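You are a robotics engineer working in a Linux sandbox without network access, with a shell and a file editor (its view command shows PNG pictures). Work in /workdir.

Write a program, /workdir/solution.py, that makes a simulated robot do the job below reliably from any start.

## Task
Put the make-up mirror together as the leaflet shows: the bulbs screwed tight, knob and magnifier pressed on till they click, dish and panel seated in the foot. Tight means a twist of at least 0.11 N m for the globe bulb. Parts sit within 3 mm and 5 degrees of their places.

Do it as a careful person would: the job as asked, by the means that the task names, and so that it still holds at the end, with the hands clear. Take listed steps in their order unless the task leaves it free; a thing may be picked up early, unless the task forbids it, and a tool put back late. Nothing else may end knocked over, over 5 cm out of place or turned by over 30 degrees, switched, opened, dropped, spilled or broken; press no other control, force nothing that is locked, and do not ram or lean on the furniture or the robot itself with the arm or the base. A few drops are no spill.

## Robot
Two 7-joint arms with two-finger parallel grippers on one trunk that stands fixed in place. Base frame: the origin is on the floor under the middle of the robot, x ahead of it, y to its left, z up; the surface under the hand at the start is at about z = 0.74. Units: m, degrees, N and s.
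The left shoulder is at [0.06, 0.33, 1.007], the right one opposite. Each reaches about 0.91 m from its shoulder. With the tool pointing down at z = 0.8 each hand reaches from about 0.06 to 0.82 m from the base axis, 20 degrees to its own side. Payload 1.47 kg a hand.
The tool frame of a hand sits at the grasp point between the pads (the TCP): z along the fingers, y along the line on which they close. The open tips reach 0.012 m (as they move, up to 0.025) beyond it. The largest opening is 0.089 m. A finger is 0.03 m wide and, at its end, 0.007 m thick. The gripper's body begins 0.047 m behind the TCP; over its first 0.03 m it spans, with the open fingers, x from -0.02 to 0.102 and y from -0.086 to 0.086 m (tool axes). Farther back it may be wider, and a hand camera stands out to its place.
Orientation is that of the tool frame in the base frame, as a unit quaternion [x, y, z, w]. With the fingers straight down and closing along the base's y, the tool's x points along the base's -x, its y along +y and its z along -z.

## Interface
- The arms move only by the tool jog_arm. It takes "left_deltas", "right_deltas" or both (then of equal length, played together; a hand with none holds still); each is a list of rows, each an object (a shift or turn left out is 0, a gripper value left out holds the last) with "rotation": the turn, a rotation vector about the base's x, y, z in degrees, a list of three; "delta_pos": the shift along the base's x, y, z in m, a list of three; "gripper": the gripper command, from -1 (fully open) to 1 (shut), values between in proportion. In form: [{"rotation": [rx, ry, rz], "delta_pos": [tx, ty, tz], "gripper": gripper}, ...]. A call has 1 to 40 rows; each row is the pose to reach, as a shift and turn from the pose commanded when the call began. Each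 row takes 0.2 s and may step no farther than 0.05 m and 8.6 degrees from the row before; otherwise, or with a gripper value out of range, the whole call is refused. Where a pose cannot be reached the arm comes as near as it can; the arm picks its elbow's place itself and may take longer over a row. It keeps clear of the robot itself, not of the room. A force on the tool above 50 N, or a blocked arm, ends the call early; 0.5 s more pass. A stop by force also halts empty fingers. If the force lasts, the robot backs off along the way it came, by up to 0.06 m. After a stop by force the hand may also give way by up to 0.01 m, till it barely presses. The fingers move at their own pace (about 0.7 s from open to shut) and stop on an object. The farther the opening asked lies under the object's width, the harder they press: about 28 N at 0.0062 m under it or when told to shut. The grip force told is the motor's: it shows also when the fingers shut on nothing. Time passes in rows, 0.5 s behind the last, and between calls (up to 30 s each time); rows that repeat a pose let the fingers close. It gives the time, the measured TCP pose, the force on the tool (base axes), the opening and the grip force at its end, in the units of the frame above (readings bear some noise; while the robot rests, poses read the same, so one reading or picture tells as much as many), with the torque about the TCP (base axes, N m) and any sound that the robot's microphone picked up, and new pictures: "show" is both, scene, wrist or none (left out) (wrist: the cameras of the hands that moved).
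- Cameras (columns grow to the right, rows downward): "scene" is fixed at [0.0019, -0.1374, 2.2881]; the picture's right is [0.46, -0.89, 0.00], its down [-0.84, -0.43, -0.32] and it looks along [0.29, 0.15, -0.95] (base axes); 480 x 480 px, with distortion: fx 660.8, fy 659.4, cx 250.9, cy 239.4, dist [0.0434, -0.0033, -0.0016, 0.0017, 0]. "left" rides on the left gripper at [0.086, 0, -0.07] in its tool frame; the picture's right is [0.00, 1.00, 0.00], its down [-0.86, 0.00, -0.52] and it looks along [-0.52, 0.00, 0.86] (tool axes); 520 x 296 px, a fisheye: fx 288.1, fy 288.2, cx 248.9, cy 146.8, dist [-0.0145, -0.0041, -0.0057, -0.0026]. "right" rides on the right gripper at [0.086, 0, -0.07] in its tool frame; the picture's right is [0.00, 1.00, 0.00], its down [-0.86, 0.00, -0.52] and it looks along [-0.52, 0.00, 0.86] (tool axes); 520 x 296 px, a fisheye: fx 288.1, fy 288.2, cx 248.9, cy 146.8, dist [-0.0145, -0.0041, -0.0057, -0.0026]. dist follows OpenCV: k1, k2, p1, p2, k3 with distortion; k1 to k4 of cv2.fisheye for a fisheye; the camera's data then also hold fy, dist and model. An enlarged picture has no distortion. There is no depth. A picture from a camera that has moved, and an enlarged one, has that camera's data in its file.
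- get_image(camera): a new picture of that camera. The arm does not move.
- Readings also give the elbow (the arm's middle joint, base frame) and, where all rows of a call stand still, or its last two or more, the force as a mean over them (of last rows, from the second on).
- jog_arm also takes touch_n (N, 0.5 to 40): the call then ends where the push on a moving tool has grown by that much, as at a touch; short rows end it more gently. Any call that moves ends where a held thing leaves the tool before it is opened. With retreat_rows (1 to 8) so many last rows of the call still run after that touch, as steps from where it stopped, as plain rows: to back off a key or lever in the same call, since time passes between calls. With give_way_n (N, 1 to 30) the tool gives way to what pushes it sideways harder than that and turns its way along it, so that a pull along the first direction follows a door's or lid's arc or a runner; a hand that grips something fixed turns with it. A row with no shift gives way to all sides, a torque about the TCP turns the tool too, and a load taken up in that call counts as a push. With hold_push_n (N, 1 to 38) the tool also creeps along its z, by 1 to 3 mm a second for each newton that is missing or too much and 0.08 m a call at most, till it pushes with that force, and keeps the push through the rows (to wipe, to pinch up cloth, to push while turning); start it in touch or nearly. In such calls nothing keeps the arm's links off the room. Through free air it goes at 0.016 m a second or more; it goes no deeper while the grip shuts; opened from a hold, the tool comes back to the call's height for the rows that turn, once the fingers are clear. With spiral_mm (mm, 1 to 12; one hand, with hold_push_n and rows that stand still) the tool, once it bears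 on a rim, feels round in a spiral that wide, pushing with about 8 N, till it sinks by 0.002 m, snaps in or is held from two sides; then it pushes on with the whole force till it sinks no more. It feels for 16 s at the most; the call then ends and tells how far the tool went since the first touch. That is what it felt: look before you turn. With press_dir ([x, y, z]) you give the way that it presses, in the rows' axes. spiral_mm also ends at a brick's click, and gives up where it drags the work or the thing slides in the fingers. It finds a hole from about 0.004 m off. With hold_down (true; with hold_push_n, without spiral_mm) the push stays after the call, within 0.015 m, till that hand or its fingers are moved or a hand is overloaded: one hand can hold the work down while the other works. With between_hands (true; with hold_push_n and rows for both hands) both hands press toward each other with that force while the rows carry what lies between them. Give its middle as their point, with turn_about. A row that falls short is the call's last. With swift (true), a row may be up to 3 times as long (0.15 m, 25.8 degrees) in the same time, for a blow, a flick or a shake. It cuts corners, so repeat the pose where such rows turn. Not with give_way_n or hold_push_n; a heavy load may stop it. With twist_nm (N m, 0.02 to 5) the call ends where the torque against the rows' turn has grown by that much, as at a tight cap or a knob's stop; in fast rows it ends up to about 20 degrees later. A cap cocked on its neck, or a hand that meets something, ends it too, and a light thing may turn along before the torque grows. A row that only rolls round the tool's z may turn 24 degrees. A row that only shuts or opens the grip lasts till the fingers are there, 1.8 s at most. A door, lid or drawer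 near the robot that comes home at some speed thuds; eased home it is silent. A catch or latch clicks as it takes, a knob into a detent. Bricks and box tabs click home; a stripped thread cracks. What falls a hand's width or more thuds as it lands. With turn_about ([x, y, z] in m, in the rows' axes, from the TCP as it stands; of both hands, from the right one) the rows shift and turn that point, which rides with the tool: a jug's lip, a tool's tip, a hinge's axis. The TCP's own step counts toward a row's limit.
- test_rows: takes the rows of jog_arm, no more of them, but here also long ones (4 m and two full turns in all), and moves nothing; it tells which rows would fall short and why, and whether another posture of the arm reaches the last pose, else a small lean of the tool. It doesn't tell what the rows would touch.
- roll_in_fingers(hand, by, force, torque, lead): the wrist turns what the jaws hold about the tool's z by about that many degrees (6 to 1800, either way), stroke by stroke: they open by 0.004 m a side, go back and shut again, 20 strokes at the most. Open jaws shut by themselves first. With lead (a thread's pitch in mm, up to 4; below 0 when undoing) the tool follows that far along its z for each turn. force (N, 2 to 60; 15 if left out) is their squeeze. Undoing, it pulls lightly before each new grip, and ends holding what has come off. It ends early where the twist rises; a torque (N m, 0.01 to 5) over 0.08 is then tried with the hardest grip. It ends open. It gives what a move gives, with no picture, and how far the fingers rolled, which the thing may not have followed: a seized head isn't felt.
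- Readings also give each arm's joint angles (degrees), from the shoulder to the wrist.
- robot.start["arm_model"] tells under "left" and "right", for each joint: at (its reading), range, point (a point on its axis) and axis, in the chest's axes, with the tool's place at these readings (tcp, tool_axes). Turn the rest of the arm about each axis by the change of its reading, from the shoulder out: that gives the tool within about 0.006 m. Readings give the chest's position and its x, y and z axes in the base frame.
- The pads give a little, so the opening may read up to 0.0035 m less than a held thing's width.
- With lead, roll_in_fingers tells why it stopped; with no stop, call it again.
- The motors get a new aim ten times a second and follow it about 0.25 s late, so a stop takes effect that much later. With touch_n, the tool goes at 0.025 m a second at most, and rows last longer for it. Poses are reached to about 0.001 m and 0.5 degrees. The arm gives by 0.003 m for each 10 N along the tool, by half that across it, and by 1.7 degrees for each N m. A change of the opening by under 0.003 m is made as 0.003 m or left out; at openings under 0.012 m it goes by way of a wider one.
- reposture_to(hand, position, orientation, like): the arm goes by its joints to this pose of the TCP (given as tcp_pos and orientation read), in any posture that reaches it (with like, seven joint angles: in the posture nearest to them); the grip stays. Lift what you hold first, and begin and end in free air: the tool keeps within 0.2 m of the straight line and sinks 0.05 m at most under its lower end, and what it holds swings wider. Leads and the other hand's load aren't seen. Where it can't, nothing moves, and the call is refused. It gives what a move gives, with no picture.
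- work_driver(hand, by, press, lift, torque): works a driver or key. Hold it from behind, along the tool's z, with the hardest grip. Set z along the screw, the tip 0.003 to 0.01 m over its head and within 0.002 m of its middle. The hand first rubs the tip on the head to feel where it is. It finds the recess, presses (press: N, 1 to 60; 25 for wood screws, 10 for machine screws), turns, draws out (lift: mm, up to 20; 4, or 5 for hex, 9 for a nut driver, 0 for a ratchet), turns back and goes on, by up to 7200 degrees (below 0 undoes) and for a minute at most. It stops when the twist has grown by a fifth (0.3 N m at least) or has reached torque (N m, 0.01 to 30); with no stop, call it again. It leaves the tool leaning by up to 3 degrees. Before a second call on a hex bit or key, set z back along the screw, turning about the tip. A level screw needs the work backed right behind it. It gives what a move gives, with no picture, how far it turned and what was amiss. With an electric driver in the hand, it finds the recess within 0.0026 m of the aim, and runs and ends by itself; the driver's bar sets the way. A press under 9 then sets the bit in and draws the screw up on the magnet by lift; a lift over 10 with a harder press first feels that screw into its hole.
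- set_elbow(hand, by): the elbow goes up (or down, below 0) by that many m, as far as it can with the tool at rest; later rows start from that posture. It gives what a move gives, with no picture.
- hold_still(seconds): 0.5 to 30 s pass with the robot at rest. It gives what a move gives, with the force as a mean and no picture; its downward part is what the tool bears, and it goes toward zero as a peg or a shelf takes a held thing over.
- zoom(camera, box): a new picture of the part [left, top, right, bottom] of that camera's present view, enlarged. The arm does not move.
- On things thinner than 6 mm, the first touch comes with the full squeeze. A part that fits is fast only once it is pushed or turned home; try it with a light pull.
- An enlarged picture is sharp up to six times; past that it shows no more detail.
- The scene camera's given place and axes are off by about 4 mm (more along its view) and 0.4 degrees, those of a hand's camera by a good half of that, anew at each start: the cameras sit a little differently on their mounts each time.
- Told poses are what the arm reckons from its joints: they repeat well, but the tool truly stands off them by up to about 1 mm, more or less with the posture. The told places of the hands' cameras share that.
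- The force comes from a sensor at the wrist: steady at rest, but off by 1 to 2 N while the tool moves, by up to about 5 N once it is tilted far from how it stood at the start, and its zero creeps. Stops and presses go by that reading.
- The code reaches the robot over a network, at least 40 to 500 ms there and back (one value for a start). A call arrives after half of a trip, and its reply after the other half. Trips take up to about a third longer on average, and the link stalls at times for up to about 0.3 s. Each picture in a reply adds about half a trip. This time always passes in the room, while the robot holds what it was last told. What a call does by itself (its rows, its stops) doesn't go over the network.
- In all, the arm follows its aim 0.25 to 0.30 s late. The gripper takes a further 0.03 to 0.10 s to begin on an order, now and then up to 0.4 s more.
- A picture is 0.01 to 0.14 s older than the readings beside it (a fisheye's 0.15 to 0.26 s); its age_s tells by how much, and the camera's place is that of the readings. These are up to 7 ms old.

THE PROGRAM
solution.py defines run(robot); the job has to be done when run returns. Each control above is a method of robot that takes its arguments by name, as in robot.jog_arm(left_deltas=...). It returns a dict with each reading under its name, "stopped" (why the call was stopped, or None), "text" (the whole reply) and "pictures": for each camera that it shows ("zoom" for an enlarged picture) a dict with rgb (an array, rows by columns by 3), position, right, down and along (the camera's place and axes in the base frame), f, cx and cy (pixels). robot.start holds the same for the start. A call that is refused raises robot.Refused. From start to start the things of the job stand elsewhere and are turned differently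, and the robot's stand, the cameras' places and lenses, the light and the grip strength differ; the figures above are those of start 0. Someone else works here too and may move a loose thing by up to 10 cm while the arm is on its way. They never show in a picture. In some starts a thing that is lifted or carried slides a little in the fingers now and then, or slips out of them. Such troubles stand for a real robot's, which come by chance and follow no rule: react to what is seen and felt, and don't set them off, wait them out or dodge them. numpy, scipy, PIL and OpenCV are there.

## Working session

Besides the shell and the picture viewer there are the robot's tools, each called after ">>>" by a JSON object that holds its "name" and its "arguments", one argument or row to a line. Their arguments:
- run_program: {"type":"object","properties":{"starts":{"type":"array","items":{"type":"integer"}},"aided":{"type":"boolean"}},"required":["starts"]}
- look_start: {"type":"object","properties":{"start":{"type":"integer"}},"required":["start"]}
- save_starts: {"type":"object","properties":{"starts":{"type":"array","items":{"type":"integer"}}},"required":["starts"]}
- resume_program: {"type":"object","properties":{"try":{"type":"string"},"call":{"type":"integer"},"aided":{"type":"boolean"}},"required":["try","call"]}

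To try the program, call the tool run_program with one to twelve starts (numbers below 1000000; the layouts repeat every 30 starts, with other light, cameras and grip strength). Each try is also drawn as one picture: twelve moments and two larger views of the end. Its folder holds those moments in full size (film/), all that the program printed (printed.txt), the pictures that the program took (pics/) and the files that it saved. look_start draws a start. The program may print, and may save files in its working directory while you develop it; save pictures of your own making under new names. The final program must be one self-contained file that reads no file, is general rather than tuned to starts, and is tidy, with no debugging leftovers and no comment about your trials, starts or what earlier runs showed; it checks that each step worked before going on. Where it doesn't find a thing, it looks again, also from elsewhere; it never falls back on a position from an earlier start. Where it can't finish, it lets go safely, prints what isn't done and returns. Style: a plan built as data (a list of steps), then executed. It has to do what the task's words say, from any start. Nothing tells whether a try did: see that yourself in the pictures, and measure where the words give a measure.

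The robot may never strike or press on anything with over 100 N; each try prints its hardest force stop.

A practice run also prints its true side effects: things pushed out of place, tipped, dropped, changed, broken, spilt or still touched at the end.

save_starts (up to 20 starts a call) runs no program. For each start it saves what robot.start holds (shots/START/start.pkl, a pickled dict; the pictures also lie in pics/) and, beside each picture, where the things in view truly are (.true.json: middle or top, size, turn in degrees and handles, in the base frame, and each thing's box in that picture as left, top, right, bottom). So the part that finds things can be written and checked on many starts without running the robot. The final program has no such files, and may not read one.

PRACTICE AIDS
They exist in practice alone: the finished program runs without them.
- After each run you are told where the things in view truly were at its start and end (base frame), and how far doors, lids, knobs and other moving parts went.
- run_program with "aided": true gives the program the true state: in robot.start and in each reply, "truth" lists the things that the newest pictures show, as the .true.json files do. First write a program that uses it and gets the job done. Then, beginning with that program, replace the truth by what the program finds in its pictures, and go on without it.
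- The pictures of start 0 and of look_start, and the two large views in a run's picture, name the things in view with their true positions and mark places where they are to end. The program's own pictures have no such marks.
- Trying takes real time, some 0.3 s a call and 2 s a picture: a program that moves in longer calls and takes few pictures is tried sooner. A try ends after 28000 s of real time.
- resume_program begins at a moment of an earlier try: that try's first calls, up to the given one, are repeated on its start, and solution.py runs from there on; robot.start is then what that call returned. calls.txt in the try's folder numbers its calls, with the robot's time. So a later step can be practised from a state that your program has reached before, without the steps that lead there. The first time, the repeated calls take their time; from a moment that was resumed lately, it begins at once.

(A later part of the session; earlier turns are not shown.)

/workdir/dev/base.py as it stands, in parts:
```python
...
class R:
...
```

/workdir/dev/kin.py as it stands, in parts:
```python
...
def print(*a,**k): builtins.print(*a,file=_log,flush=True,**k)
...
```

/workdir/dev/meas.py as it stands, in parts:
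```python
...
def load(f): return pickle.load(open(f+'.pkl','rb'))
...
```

```bash
cd /workdir; cat solution.py | tail -80; cat dev/last.sh dev/mont.py; cat dev/meas.py; cat dev/m3.py
```

```text
            m=np.abs(dq).max()
            q=np.clip(q+dq*min(1,0.35/max(m,1e-9)),s.lim[:,0]+margin,s.lim[:,1]-margin)
            if m<2e-4 and np.linalg.norm(e)<1e-4: break
        t,Rt,_,_=s.fk(q)
        return q if np.linalg.norm(t-p)<5e-4 and np.abs(Rt-Rm).max()<3e-3 else None
def solve(a,h,p,Rm,near=None):
    K=a.K[h]; cur=np.radians(a.last[h+'_joint angles']) if near is None else near
    best=None
    az=np.arctan2(p[1]-K.pt[0][1],p[0]-K.pt[0][0])*K.ax[0][2]/abs(K.ax[0][2])
    seeds=[cur]+[np.array([az,-0.2,0,1.9,j5,1.3,j7]) for j5 in(0,-1.4,1.4) for j7 in(-2,0,2)]
    for sd in seeds:
        pref=sd.copy(); pref[2]=0
        q=K.ik(np.array(p,float),Rm,sd,pref,w=np.array([.05,.05,1,.05,.05,.05,.01]))
        if q is None: continue
        c=np.abs(q-cur).sum()*0.3+2*abs(q[2])-8*min(K.fk(q)[2][3][2],1.25)
        if best is None or c<best[0]: best=(c,q)
    return None if best is None else best[1]
def goto(a,h,p,Rm,q=None):
    if q is None: q=solve(a,h,p,Rm)
    if q is None: print('NO IK',h,p); return False
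    t0=a.last['clock']
    try: r=a.call('reposture_to',hand=h,position=[float(x) for x in p],orientation=list(Rot.from_matrix(Rm).as_quat()),like=list(np.degrees(q)))
    except a.r.Refused as e: print('REFUSED',h,np.round(p,3),np.degrees(q).round(),e); return False
    print('goto',h,np.round(p,3),r[h+'_joint angles'],r['stopped'] or '')
    a.cmd[h]=(np.array(p,float),Rm)
    return True
def solve(a,h,p,Rm,near=None):
    K=a.K[h]; cur=np.radians(a.last[h+'_joint angles']) if near is None else near
    best=None
    az=np.arctan2(p[1]-K.pt[0][1],p[0]-K.pt[0][0])*K.ax[0][2]/abs(K.ax[0][2])
    seeds=[cur]+[np.array([az-j3,-0.2,j3,1.9,j5,1.3,j7]) for j5 in(0,-1.4,1.4) for j7 in(-2,0,2) for j3 in (0,.8,-.8)]
    for sd in seeds:
        q=K.ik(np.array(p,float),Rm,sd,sd.copy(),w=np.array([.05,.05,1,.05,.05,.05,.01]),it=30)
        if q is None: continue
        e=K.fk(q)[2][3]
        c=np.abs(q-cur).sum()*0.5+.5*abs(q[2])-12*min(e[2],1.25)+100*max(0,-0.33-e[1])
        if best is None or c<best[0]: best=(c,q)
    return None if best is None else best[1]
def G(w): return float(np.clip(1-2*w/0.089,-1,1))
def tip(w): return 0.0255-0.057+np.sqrt(0.057**2-(w/2-0.008)**2)
def grip(a,h,w,n=1):
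    r=a.call('jog_arm',**{h+'_deltas':[{'gripper':G(w)}]*n}); print('grip',h,w,r[h+'_width'],r[h+'_finger_force'],r[h+'_wrist_force'],r['stopped']); return r
def rep(a,h,tag=''):
    r=a.last; print(tag,'t',r['clock'],h,r[h+'_tcp_pos'],'F',r[h+'_wrist_force'],'T',r[h+'_torque'],'w',r[h+'_width'],r[h+'_finger_force'],r[h+'_joint angles'],r['stopped'],[l for l in r['text'].split('\n') if not l.startswith(('left_','right_','chest','clock'))])
def truth(a,name=None):
    r=a.call('get_image',camera='scene')
    for t in r.get('truth',[]):
        if name is None or name in t['name']: print('   ',t['name'],t['centre'],t['yaw'],t['tilt'],t['foot_top_z'])
    return r.get('truth')
import builtins
_log=open('log.txt','w')
def print(*a,**k): builtins.print(*a,file=_log,flush=True,**k)
def rep(a,h,tag=''):
    r=a.last; ex=[l[:150] for l in r['text'].split('\n') if not l.startswith(('left_','right_','chest','clock','stops so')) and 'allow a turn' not in l]
    print(tag,r['clock'],h[0],r[h+'_tcp_pos'],'F',r[h+'_wrist_force'],'T',r[h+'_torque'],'w',r[h+'_width'],r[h+'_finger_force'],'STOP' if r['stopped'] else '')
def grip(a,h,w,n=1): 
    r=a.call('jog_arm',**{h+'_deltas':[{'gripper':G(w)}]*n}); rep(a,h,'grip %.3f'%w); return r
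def frame(z,x):
    z=np.array(z,float);z/=np.linalg.norm(z);x=np.array(x,float);x-=z*(x@z);x/=np.linalg.norm(x); return np.c_[x,np.cross(z,x),z]
def run(robot):
    a=R(robot); h='right'
    S=np.array([0.441,0.084,0.795])
    goto(a,h,S+[0,0,0.1],tilt(180,0)); grip(a,h,0)
    a.move(h,S+[0,0,0.032]); a.move(h,S+[0,0,0.02],step=.002,touch_n=3)
    for f in (18,24,28,32,35,38):
        a.call('jog_arm',right_deltas=[{}]*8,hold_push_n=f); rep(a,h,'push %d'%f)
        if 'click' in a.last['text']: break
    a.cmd[h]=a.pose(h); a.move(h,S+[0,0,0.1]); truth(a,'knob'); grip(a,h,0.06)
    Rm=tilt(60,25)
    goto(a,h,look_pose([0.48,0.12,0.79],0.3,Rm),Rm); zoom_on(a,h,S,0.03,'knob')
    h='left'
    t=[t for t in truth(a,'panel') if 'panel' in t['name']][0]
    p,Rm=a.pose(h)
    Rp=rot([0,0,1],-67.9)@rot([1,0,0],90)
    tabw=np.array(t['centre'])+Rp@[0,-0.134,-0.0035]; tab=Rm.T@(tabw-p); print('tab in tool',tab)
    Rm=rot([0,0,1],-90+67.9)@Rm
    slot=np.array([0.471+0.014,0.12,0.774])
    a.move(h,slot+[0,0,0.12]-Rm@tab,Rm,step=.02,astep=3); rep(a,h,'over'); print(a.last['left_joint angles'])
    a.move(h,slot+[0,0,0.006]-Rm@tab,step=.02); truth(a,'panel'); zoom_on(a,'right',slot,0.06,'tab0'); zoom_on(a,'right',slot+[0,0,.03],0.13,'tab1')
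    a.move(h,slot+[0,0,-0.034]-Rm@tab,step=.002,touch_n=4); rep(a,h,'in'); truth(a,'panel'); zoom_on(a,'right',slot,0.06,'tab2')
d=$(ls -d /workdir/runs/* | tail -1); echo $d; cat $d/log.txt
import cv2,numpy as np,sys,glob,os
def mont(files,out,cols=4,size=None,flip=False):
    ims=[]
    for f in files:
        im=cv2.imread(f) if isinstance(f,str) else f
        if im is None: continue
        if flip: im=im[::-1,::-1].copy()
        if size: im=cv2.resize(im,(size,int(size*im.shape[0]/im.shape[1])),interpolation=cv2.INTER_AREA)
        if isinstance(f,str): cv2.putText(im,os.path.basename(f)[:-4],(4,16),0,0.55,(0,255,255),1)
        ims.append(im)
    H=max(i.shape[0] for i in ims);W=max(i.shape[1] for i in ims)
    ims=[cv2.copyMakeBorder(i,0,H-i.shape[0],0,W-i.shape[1],0) for i in ims]
    while len(ims)%cols: ims.append(ims[0]*0)
    cv2.imwrite(out,np.vstack([np.hstack(ims[i:i+cols]) for i in range(0,len(ims),cols)]))
if __name__=='__main__':
    mont(sys.argv[3:],'/workdir/dev/m.png',int(sys.argv[1]),int(sys.argv[2]) or None)
exec(open('/workdir/dev/base.py').read())
from scipy.optimize import least_squares
from scipy.ndimage import map_coordinates
np.set_printoptions(precision=4,suppress=True,linewidth=170)
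def load(f): return pickle.load(open(f+'.pkl','rb'))
def proj(pic,P,c):
    A=np.c_[pic['right'],pic['down'],pic['along']]; A=Rot.from_matrix(A).as_matrix()
    L=((P-pic['position'])@A-c[:3])@Rot.from_rotvec(c[3:6]).as_matrix()
    return np.c_[pic['cx']+pic['f']*L[:,0]/L[:,2],pic['cy']+pic['f']*L[:,1]/L[:,2]]
def seg(a,b,n=12,m=0.1):
    a=np.array(a,float);b=np.array(b,float);t=np.linspace(m,1-m,n)[:,None]
    return a+t*(b-a),np.tile((b-a)/np.linalg.norm(b-a),(n,1))
def rect(cx,cy,w,h,z,n=12):
    c=[(cx-w/2,cy-h/2,z),(cx+w/2,cy-h/2,z),(cx+w/2,cy+h/2,z),(cx-w/2,cy+h/2,z)]
    return [seg(c[i],c[(i+1)%4],n) for i in range(4)]
def circ(cx,cy,z,r,n=24):
    a=np.arange(n)*2*np.pi/n
    return [(np.c_[cx+r*np.cos(a),cy+r*np.sin(a),z+0*a],np.c_[-np.sin(a),np.cos(a),0*a])]
def cat(L): return np.vstack([l[0] for l in L]),np.vstack([l[1] for l in L])
def search(img,u,n,rng):
    s=np.arange(-rng,rng+.01,.5); t=np.c_[n[:,1],-n[:,0]]
    prof=0
    for o in(-1.5,0,1.5):
        X=u[:,None]+s[None,:,None]*n[:,None]+o*t[:,None]
        prof=prof+np.stack([map_coordinates(img[...,c],[X[...,1],X[...,0]],order=1,mode='nearest') for c in range(3)],-1)
    g=np.linalg.norm(np.gradient(prof,axis=1),axis=2)
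    k=np.clip((g*(1-.4*(s/rng)**2)).argmax(1),1,len(s)-2); i=np.arange(len(u))
    a,b,c=g[i,k-1],g[i,k],g[i,k+1]
    d=s[k]+.5*np.clip(.5*(a-c)/np.minimum(a-2*b+c,-1e-6),-1,1)
    ok=(b>5)&(u>3).all(1)&(u[:,0]<img.shape[1]-4)&(u[:,1]<img.shape[0]-4)
    return u+d[:,None]*n,ok
def fit(pics,model,par,fixed=(),prior={},rngs=(.006,.003,.0015,.001,.0007),draw=None):
    names=[k for k in par if k not in fixed]; par=dict(par); par0=dict(par)
    cam=lambda p:np.array([p['c%d'%i] for i in range(6)])
    for rg in rngs:
        obs=[]
        for pic in pics:
            P,T=model(par,pic); u=proj(pic,P,cam(par)); t=proj(pic,P+1e-4*T,cam(par))-u; t/=np.linalg.norm(t,axis=1)[:,None]
            n=np.c_[-t[:,1],t[:,0]]; sc=np.linalg.norm(P.mean(0)-pic['position'])/pic['f']
            v,ok=search(cv2.GaussianBlur(pic['rgb'].astype(np.float32),(0,0),.8),u,n,max(1.5,rg/sc)); obs.append((v,n,ok,sc))
        def res(x):
            p=dict(par); p.update(zip(names,x))
            return np.concatenate([(((proj(pic,model(p,pic)[0],cam(p))-v)*n).sum(1)*sc*1000)[ok] for pic,(v,n,ok,sc) in zip(pics,obs)]+[[(p[k]-par0[k])/s for k,s in prior.items()]])
        r=least_squares(res,[par[k] for k in names],loss='cauchy',f_scale=max(.2,rg*200),x_scale=1e-3); par.update(zip(names,r.x))
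    print('median',np.median(abs(r.fun)),{k:round(float(par[k]),5) for k in par})
    if draw:
        from mont import mont
        ims=[]
        for pic in pics:
            im=pic['rgb'][:,:,::-1].copy()
            for u in proj(pic,model(par,pic)[0],cam(par)):
                if abs(u).max()<2000: cv2.circle(im,(int(u[0]*16),int(u[1]*16)),16,(0,255,0),-1,cv2.LINE_AA,4)
            ims.append(im)
        mont(ims,draw,4)
    return par
C0={'c%d'%i:0. for i in range(6)}
def place(L,x,y,z,yaw):
    P,T=cat(L); Rm=rot([0,0,1],np.degrees(yaw)); return P@Rm.T+[x,y,z],T@Rm.T
exec(open('/workdir/dev/meas.py').read())
from mont import mont
c=np.array([.0013,0,.008,.0024,-.0037,.0054])
def ortho(pic,o,ex,ey,xr,yr,res,c,grid=0.01):
    xs=np.arange(xr[0],xr[1],res); ys=np.arange(yr[0],yr[1],res)
    X,Y=np.meshgrid(xs,ys); P=o+X[...,None]*ex+Y[...,None]*ey
    u=proj(pic,P.reshape(-1,3),c).reshape(*X.shape,2).astype(np.float32)
    im=cv2.remap(pic['rgb'],u[...,0],u[...,1],cv2.INTER_CUBIC)[:,:,::-1].copy()
    im=(255*(im/255.)**.6).astype(np.uint8)
    for v in np.arange(np.ceil(xr[0]/grid),xr[1]/grid):
        x=int(round((v*grid-xr[0])/res)); im[:,min(x,im.shape[1]-1)]=im[:,min(x,im.shape[1]-1)]*.6+np.array([0,100,0])
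        if v%2==0: cv2.putText(im,'%d'%round(v*grid*1000),(x-10,12),0,.35,(0,255,255),1)
    for v in np.arange(np.ceil(yr[0]/grid),yr[1]/grid):
        y=int(round((v*grid-yr[0])/res)); im[min(y,im.shape[0]-1)]=im[min(y,im.shape[0]-1)]*.6+np.array([0,100,0])
        if v%2==0: cv2.putText(im,'%d'%round(v*grid*1000),(0,y+4),0,.35,(0,255,255),1)
    return im
if __name__=='__main__':
  ims=[]
  for n,ax in(('-1_-90',1),('0.25_-90',1),('0.25_180',0)):
    p,Rm=load('/workdir/runs/005_start0/grippose'+n)
    ims.append(ortho(load('/workdir/runs/005_start0/grip'+n),p,Rm[:,ax],-Rm[:,2],(-.13,.13),(-.04,.3),.0004,c))
  mont(ims,'/workdir/dev/m.png',3)
```

View /workdir/start0/pics/000_scene.png

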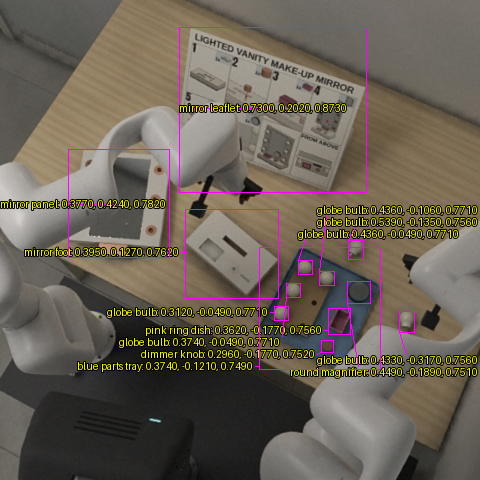

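View /workdir/dev/leaf.png

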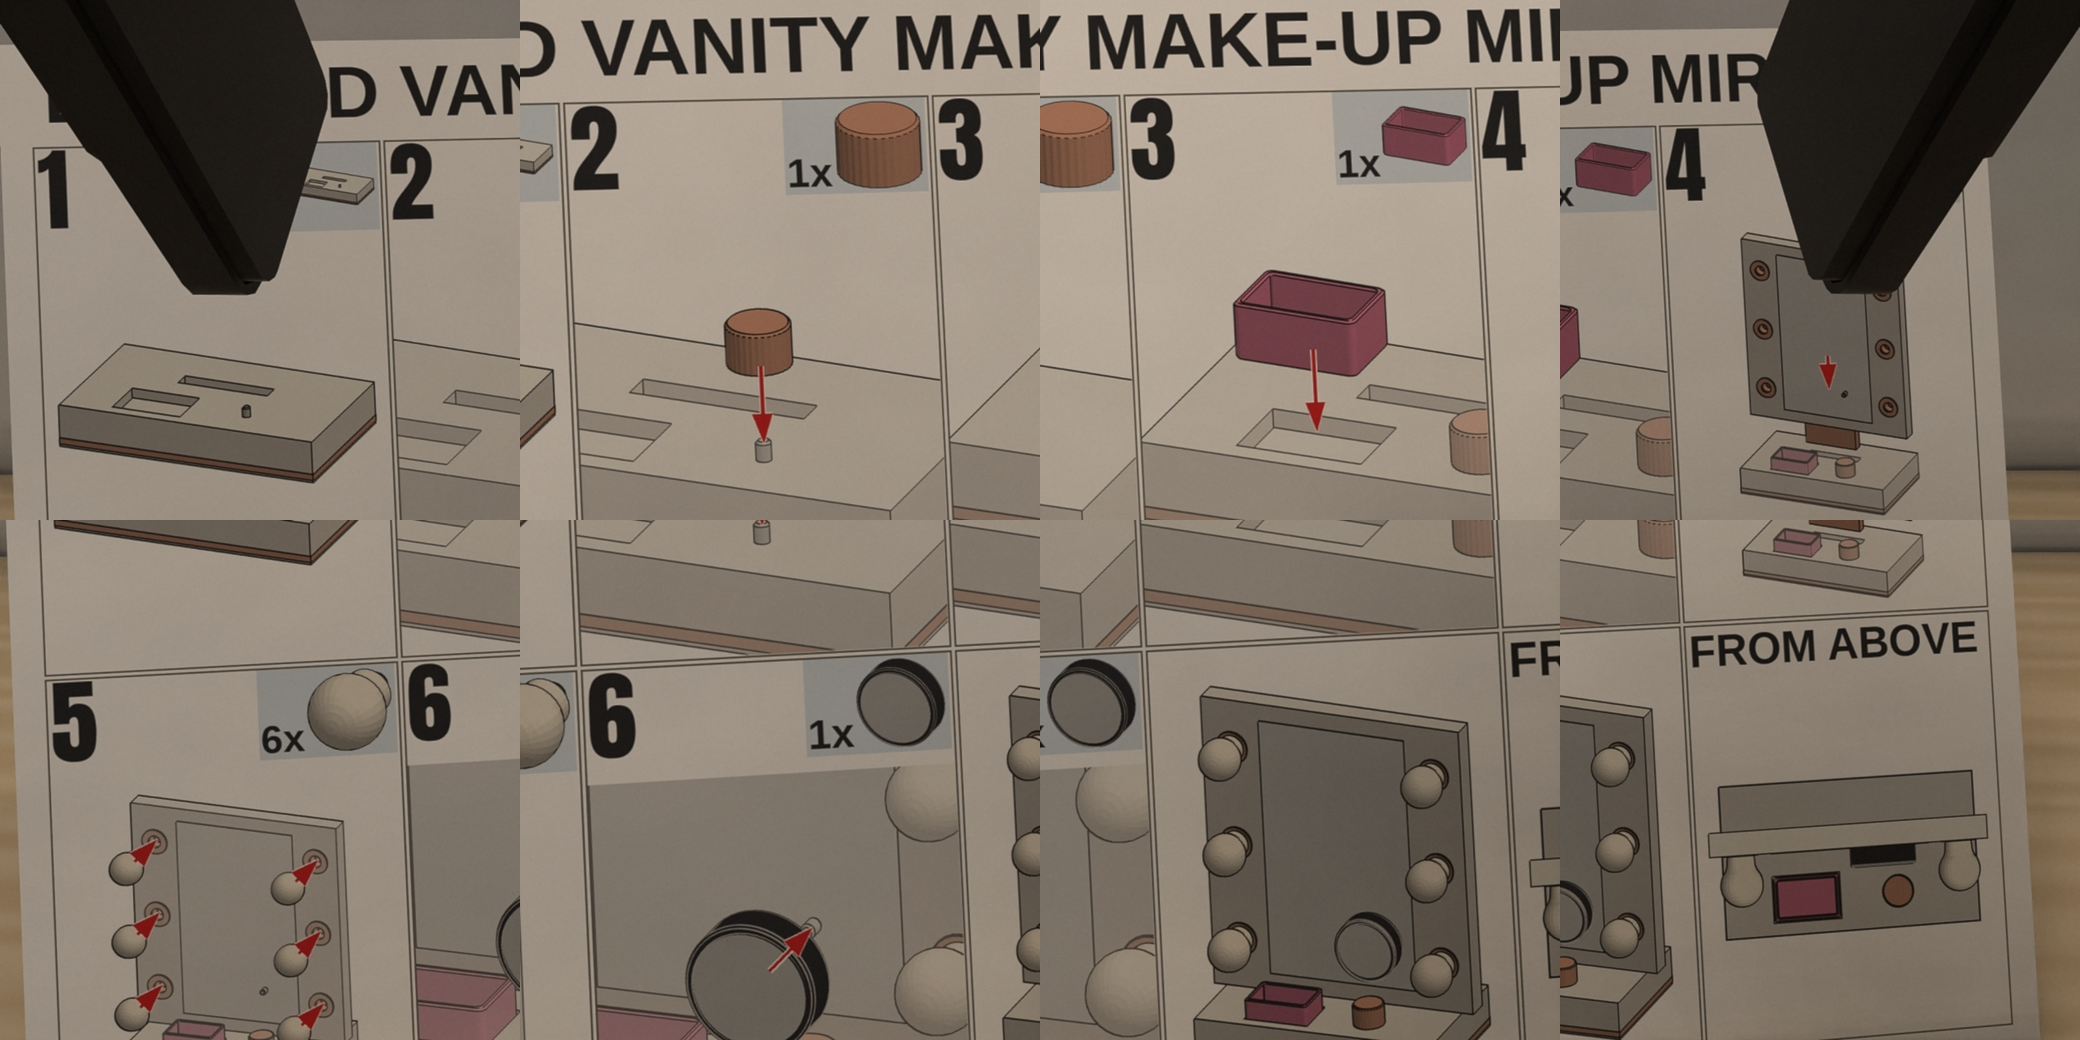

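```bash
cd /workdir; ls runs/00[3-8]*/ | head -150; cat runs/007_start0/calls.txt | cut -c1-150 | head -90; cat shots/0/pics/*right*.true.json | head -60
```

```text
runs/003_start0/:
calls.txt
film
film.png
foot.pkl
foot.png
footz.pkl
footz.png
leaf.pkl
leaf.png
leaf00.pkl
leaf00.png
leaf01.pkl
leaf01.png
leaf02.pkl
leaf02.png
leaf03.pkl
leaf03.png
leaf10.pkl
leaf10.png
leaf11.pkl
leaf11.png
leaf12.pkl
leaf12.png
leaf13.pkl
leaf13.png
leafz.pkl
leafz.png
panel.pkl
panel.png
panelz.pkl
panelz.png
pics
printed.txt
solution.py
tray.pkl
tray.png
trayz.pkl
trayz.png

runs/004_start0/:
calls.txt
film
film.png
foot0.pkl
foot0.png
foot1.pkl
foot1.png
foot2.pkl
foot2.png
foot3.pkl
foot3.png
foot4.pkl
foot4.png
foot5.pkl
foot5.png
panel0.pkl
panel0.png
panel1.pkl
panel1.png
panel2.pkl
panel2.png
peg0.pkl
peg0.png
peg1.pkl
peg1.png
pics
printed.txt
shaft0.pkl
shaft0.png
shaft1.pkl
shaft1.png
shaft2.pkl
shaft2.png
shaft3.pkl
shaft3.png
shaft4.pkl
shaft4.png
shaft5.pkl
shaft5.png
slot0.pkl
slot0.png
slot1.pkl
slot1.png
slot2.pkl
slot2.png
slot3.pkl
slot3.png
slot4.pkl
slot4.png
slot5.pkl
slot5.png
solution.py

runs/005_start0/:
b10.pkl
b10.png
b11.pkl
b11.png
b12.pkl
b12.png
b13.pkl
b13.png
b20.pkl
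b20.png
b21.pkl
b21.png
b22.pkl
b22.png
b23.pkl
b23.png
b30.pkl
b30.png
b31.pkl
b31.png
b32.pkl
b32.png
b33.pkl
b33.png
calls.txt
dish0.pkl
dish0.png
dish1.pkl
dish1.png
dish2.pkl
dish2.png
dish3.pkl
dish3.png
film
film.png
grip-1_-90.pkl
grip-1_-90.png
grip-1_180.pkl
grip-1_180.png
grip0.25_-90.pkl
grip0.25_-90.png
grip0.25_180.pkl
grip0.25_180.png
grip1_-90.pkl
grip1_-90.png
grip1_180.pkl
grip1_180.png
grippose-1_-90.pkl
grippose-1_180.pkl
grippose0.25_-90.pkl
grippose0.25_180.pkl
grippose1_-90.pkl
grippose1_180.pkl
gripz-1_-90.pkl
gripz-1_-90.png
1 3.4 s reposture_to
2 7.3 s reposture_to
3 8.6 s jog_arm
4 9.9 s jog_arm
5 11.1 s jog_arm
6 12.4 s jog_arm
7 14.6 s reposture_to
8 15.6 s jog_arm
9 18.0 s jog_arm
10 20.3 s jog_arm
11 22.5 s jog_arm
12 24.8 s jog_arm
13 27.1 s jog_arm
14 29.3 s jog_arm
15 31.6 s jog_arm
16 33.6 s jog_arm
17 34.8 s jog_arm
18 35.0 s get_image
19 37.5 s reposture_to
20 38.4 s jog_arm
21 39.6 s jog_arm
22 41.5 s jog_arm
23 43.1 s jog_arm
24 44.5 s jog_arm
25 46.5 s jog_arm
26 48.2 s jog_arm
27 49.7 s jog_arm
28 51.0 s jog_arm
29 51.1 s get_image
30 53.4 s reposture_to
31 55.3 s reposture_to
32 56.6 s jog_arm
33 57.8 s jog_arm
34 58.0 s get_image
35 60.3 s jog_arm
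36 60.5 s get_image
37 60.7 s get_image
38 62.9 s jog_arm
39 63.0 s get_image
40 63.2 s get_image
41 64.6 s jog_arm
42 64.7 s get_image
43 64.9 s get_image
44 67.3 s jog_arm
45 68.9 s hold_still
46 69.1 s get_image
47 71.0 s jog_arm
48 71.2 s get_image
49 73.2 s jog_arm
50 75.9 s hold_still
51 76.0 s get_image
52 78.0 s jog_arm
53 80.7 s hold_still
54 80.8 s get_image
55 82.7 s jog_arm
56 85.4 s hold_still
57 85.5 s get_image
58 106.2 s hold_still
59 106.4 s get_image
60 106.7 s get_image
{"time_s": 0.0, "things": [{"name": "mirror foot", "centre": [0.395, 0.127, 0.762], "size": [0.2, 0.114, 0.044], "yaw": -104.0, "tilt": 0, "foot_top_z": [0.74, 0.784], "box": [433, -10, 540, 112]}, {"name": "mirror panel", "centre": [0.377, 0.424, 0.782], "size": [0.22, 0.268, 0.025], "yaw": -68.0, "tilt": 0, "foot_top_z": [0.77, 0.795], "box": [519, 23, 561, 142]}, {"name": "pink ring dish", "centre": [0.362, -0.177, 0.756], "size": [0.052, 0.034, 0.024], "yaw": 0.0, "tilt": 0, "foot_top_z": [0.744, 0.768], "box": [329, -15, 370, 29]}, {"name": "globe bulb", "centre": [0.312, -0.049, 0.771], "size": [0.033, 0.033, 0.049], "yaw": 90.0, "tilt": 0, "foot_top_z": [0.747, 0.796], "box": [421, -28, 454, 5]}, {"name": "globe bulb", "centre": [0.374, -0.049, 0.771], "size": [0.033, 0.033, 0.049], "yaw": 90.0, "tilt": 0, "foot_top_z": [0.747, 0.796], "box": [418, 15, 448, 46]}, {"name": "globe bulb", "centre": [0.436, -0.049, 0.771], "size": [0.033, 0.033, 0.049], "yaw": 90.0, "tilt": 0, "foot_top_z": [0.747, 0.796], "box": [414, 59, 439, 84]}, {"name": "globe bulb", "centre": [0.539, -0.135, 0.756], "size": [0.033, 0.033, 0.049], "yaw": 175.0, "tilt": 90, "foot_top_z": [0.74, 0.773], "box": [348, 111, 369, 142]}, {"name": "globe bulb", "centre": [0.433, -0.317, 0.756], "size": [0.033, 0.033, 0.049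], "yaw": -161.0, "tilt": 90, "foot_top_z": [0.74, 0.773], "box": [229, 36, 255, 72]}, {"name": "globe bulb", "centre": [0.436, -0.106, 0.771], "size": [0.033, 0.033, 0.049], "yaw": 90.0, "tilt": 0, "foot_top_z": [0.747, 0.796], "box": [381, 55, 408, 81]}, {"name": "dimmer knob", "centre": [0.296, -0.177, 0.752], "size": [0.025, 0.025, 0.017], "yaw": 90.0, "tilt": 0, "foot_top_z": [0.744, 0.761], "box": [336, -53, 363, -29]}, {"name": "round magnifier", "centre": [0.449, -0.189, 0.751], "size": [0.052, 0.052, 0.014], "yaw": -53.0, "tilt": 0, "foot_top_z": [0.744, 0.758], "box": [314, 46, 354, 86]}, {"name": "mirror leaflet", "centre": [0.73, 0.202, 0.873], "size": [0.42, 0.193, 0.265], "yaw": -85.0, "tilt": 0, "foot_top_z": [0.74, 1.005], "box": [366, 155, 561, 349]}, {"name": "blue parts tray", "centre": [0.374, -0.121, 0.749], "size": [0.215, 0.23, 0.018], "yaw": -90.0, "tilt": 0, "foot_top_z": [0.74, 0.758], "box": [292, -74, 477, 105]}, {"name": "foam mirror rest", "centre": [0.39, 0.43, 0.755], "size": [0.14, 0.18, 0.03], "yaw": -68.0, "tilt": 0, "foot_top_z": [0.74, 0.77], "box": [527, 39, 553, 120]}]}
```

```bash
cd /workdir; cat > dev/lay.py <<'E'
import json,glob,pickle,numpy as np,cv2
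def things(s):
    T={}
    for f in glob.glob('/workdir/shots/%d/pics/*.true.json'%s):
        for t in json.load(open(f))['things']: T[(t['name'],tuple(t['centre']))]=t
    return list(T.values())
if __name__=='__main__':
  ims=[]
  for s in range(20):
    im=np.full((440,330,3),255,np.uint8); sc=380
    px=lambda p:(int((0.6-p[1])*sc*1.0*330/440),int((1.0-p[0])*sc*330/440))
    for t in things(s):
        c=t['centre'];w,h=t['size'][:2];a=np.radians(t['yaw']);R=np.array([[np.cos(a),-np.sin(a)],[np.sin(a),np.cos(a)]])
        if 'bulb' in t['name']:
            cv2.circle(im,px(c),4,(0,0,255) if t['tilt']>5 else (0,150,0),-1)
            continue
        P=np.array([[-w,-h],[w,-h],[w,h],[-w,h]])/2@R.T+c[:2]
        cv2.polylines(im,[np.array([px(p) for p in P])],True,(0,0,0),1)
        if 'foot' in t['name']: cv2.line(im,px(c),px(c[:2]+R@[0,-.07]),(255,0,0),2)
    cv2.circle(im,px((.06,.33)),16,(99,99,99),1);cv2.circle(im,px((.06,-.33)),16,(99,99,99),1)
    cv2.putText(im,str(s),(5,20),0,.7,(0,0,0),2); ims.append(im[:290])
    T={t['name']:t for t in things(s)}
    print(s,*['%s %s %d'%(k.split()[-1],T[k]['centre'][:2],T[k]['yaw']) for k in ('mirror foot','blue parts tray','foam mirror rest','mirror leaflet') if k in T])
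  cv2.imwrite('/workdir/dev/m.png',np.vstack([np.hstack(ims[i:i+5]) for i in range(0,20,5)]))
  st=pickle.load(open('/workdir/shots/0/start.pkl','rb'))
  for h in('left','right'): print(st['arm_model'][h])
E
python3 dev/lay.py
```

```text
0 foot [0.395, 0.127] -104 tray [0.374, -0.121] -90 rest [0.39, 0.43] -68 leaflet [0.73, 0.202] -85
1 foot [0.459, 0.134] 82 tray [0.454, -0.129] -82 rest [0.395, 0.408] -76 leaflet [0.791, 0.174] -93
2 foot [0.415, 0.155] 173 tray [0.383, -0.11] -93 rest [0.439, 0.37] -92 leaflet [0.715, 0.177] -96
3 foot [0.46, 0.117] -131 tray [0.498, -0.125] -90 leaflet [0.82, 0.099] -98
4 foot [0.463, 0.131] -73 tray [0.448, -0.125] -90 rest [0.437, 0.403] -108 leaflet [0.764, 0.072] -80
5 foot [0.482, -0.005] 20 tray [0.498, -0.225] -90 rest [0.515, 0.266] -73 leaflet [0.834, -0.016] -103
6 foot [0.464, 0.086] 30 tray [0.448, -0.175] -90 rest [0.446, 0.341] -103 leaflet [0.758, 0.055] -83
7 foot [0.612, 0.186] 2 tray [0.541, -0.109] -86 rest [0.522, 0.397] -96
8 foot [0.392, 0.128] -132 tray [0.398, -0.125] -90 rest [0.438, 0.434] -76 leaflet [0.722, 0.193] -83
9 foot [0.369, 0.09] -85 tray [0.398, -0.175] -90 leaflet [0.708, 0.012] -83
10 foot [0.476, 0.074] 153 tray [0.498, -0.175] -90
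11 foot [0.489, 0.15] 24 tray [0.498, -0.125] -90 rest [0.456, 0.395] -85
12 foot [0.549, 0.16] 159 tray [0.536, -0.117] -89
13 foot [0.428, 0.143] 173 tray [0.386, -0.112] -88 leaflet [0.711, 0.129] -88
14 foot [0.53, 0.122] -46 tray [0.548, -0.125] -90
15 foot [0.362, 0.183] 7 tray [0.388, -0.114] -87 rest [0.385, 0.411] -87 leaflet [0.697, 0.173] -89
16 foot [0.449, 0.044] 12 tray [0.398, -0.175] -90 leaflet [0.745, 0.048] -80
17 foot [0.481, 0.143] 44 tray [0.434, -0.139] -95 rest [0.437, 0.412] -85 leaflet [0.779, 0.065] -79
18 foot [0.543, 0.098] -157 tray [0.542, -0.167] -91
19 foot [0.42, 0.052] 10 tray [0.437, -0.164] -86 rest [0.456, 0.313] -86
{'at': [40.23, -12.94, -13.62, 115.61, -3.05, 76.96, -152.25], 'range': [[-175.0, 175.0], [-116.0, 118.0], [-175.0, 175.0], [-3.0, 181.0], [-175.0, 175.0], [-95.0, 178.0], [-175.0, 175.0]], 'point': [[0.06, 0.33, 0.0], [0.06, 0.33, 0.0], [0.0099, 0.3724, 0.2856], [0.0558, 0.3497, 0.297], [0.3689, 0.1905, 0.2953], [0.3689, 0.1905, 0.2953], [0.4362, 0.1552, 0.1983]], 'axis': [[0.0, 0.0, -1.0], [0.6458, 0.7635, 0.0], [0.171, -0.1446, -0.9746], [0.4525, 0.8902, -0.0527], [-0.8632, 0.452, 0.2251], [0.4637, 0.886, -0.001], [-0.0001, 0.0011, 1.0]], 'slides': [False, False, False, False, False, False, False], 'tcp': [0.4362, 0.155, 0.0486], 'tool_axes': [[-1.0, -0.0022, -0.0001], [-0.0022, 1.0, -0.0011], [0.0001, -0.0011, -1.0]]}
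{'at': [-52.88, -29.98, 43.87, 120.72, 20.47, 82.38, 164.1], 'range': [[-175.0, 175.0], [-116.0, 118.0], [-175.0, 175.0], [-3.0, 181.0], [-175.0, 175.0], [-95.0, 178.0], [-175.0, 175.0]], 'point': [[0.06, -0.33, 0.0], [0.06, -0.33, 0.0], [-0.0284, -0.2133, 0.2538], [0.0204, -0.2175, 0.2727], [0.3636, -0.2872, 0.2992], [0.3636, -0.2872, 0.2992], [0.4366, -0.3081, 0.2021]], 'axis': [[0.0, 0.0, 1.0], [0.7973, 0.6036, 0.0], [-0.3016, 0.3984, 0.8662], [0.2125, 0.9138, -0.3462], [0.9531, -0.272, -0.1329], [0.2745, 0.9616, 0.0003], [-0.0002, 0.0004, -1.0]], 'slides': [False, False, False, False, False, False, False], 'tcp': [0.4366, -0.308, 0.0523], 'tool_axes': [[-1.0, 0.0006, 0.0002], [0.0006, 1.0, 0.0004], [-0.0002, 0.0004, -1.0]]}
```

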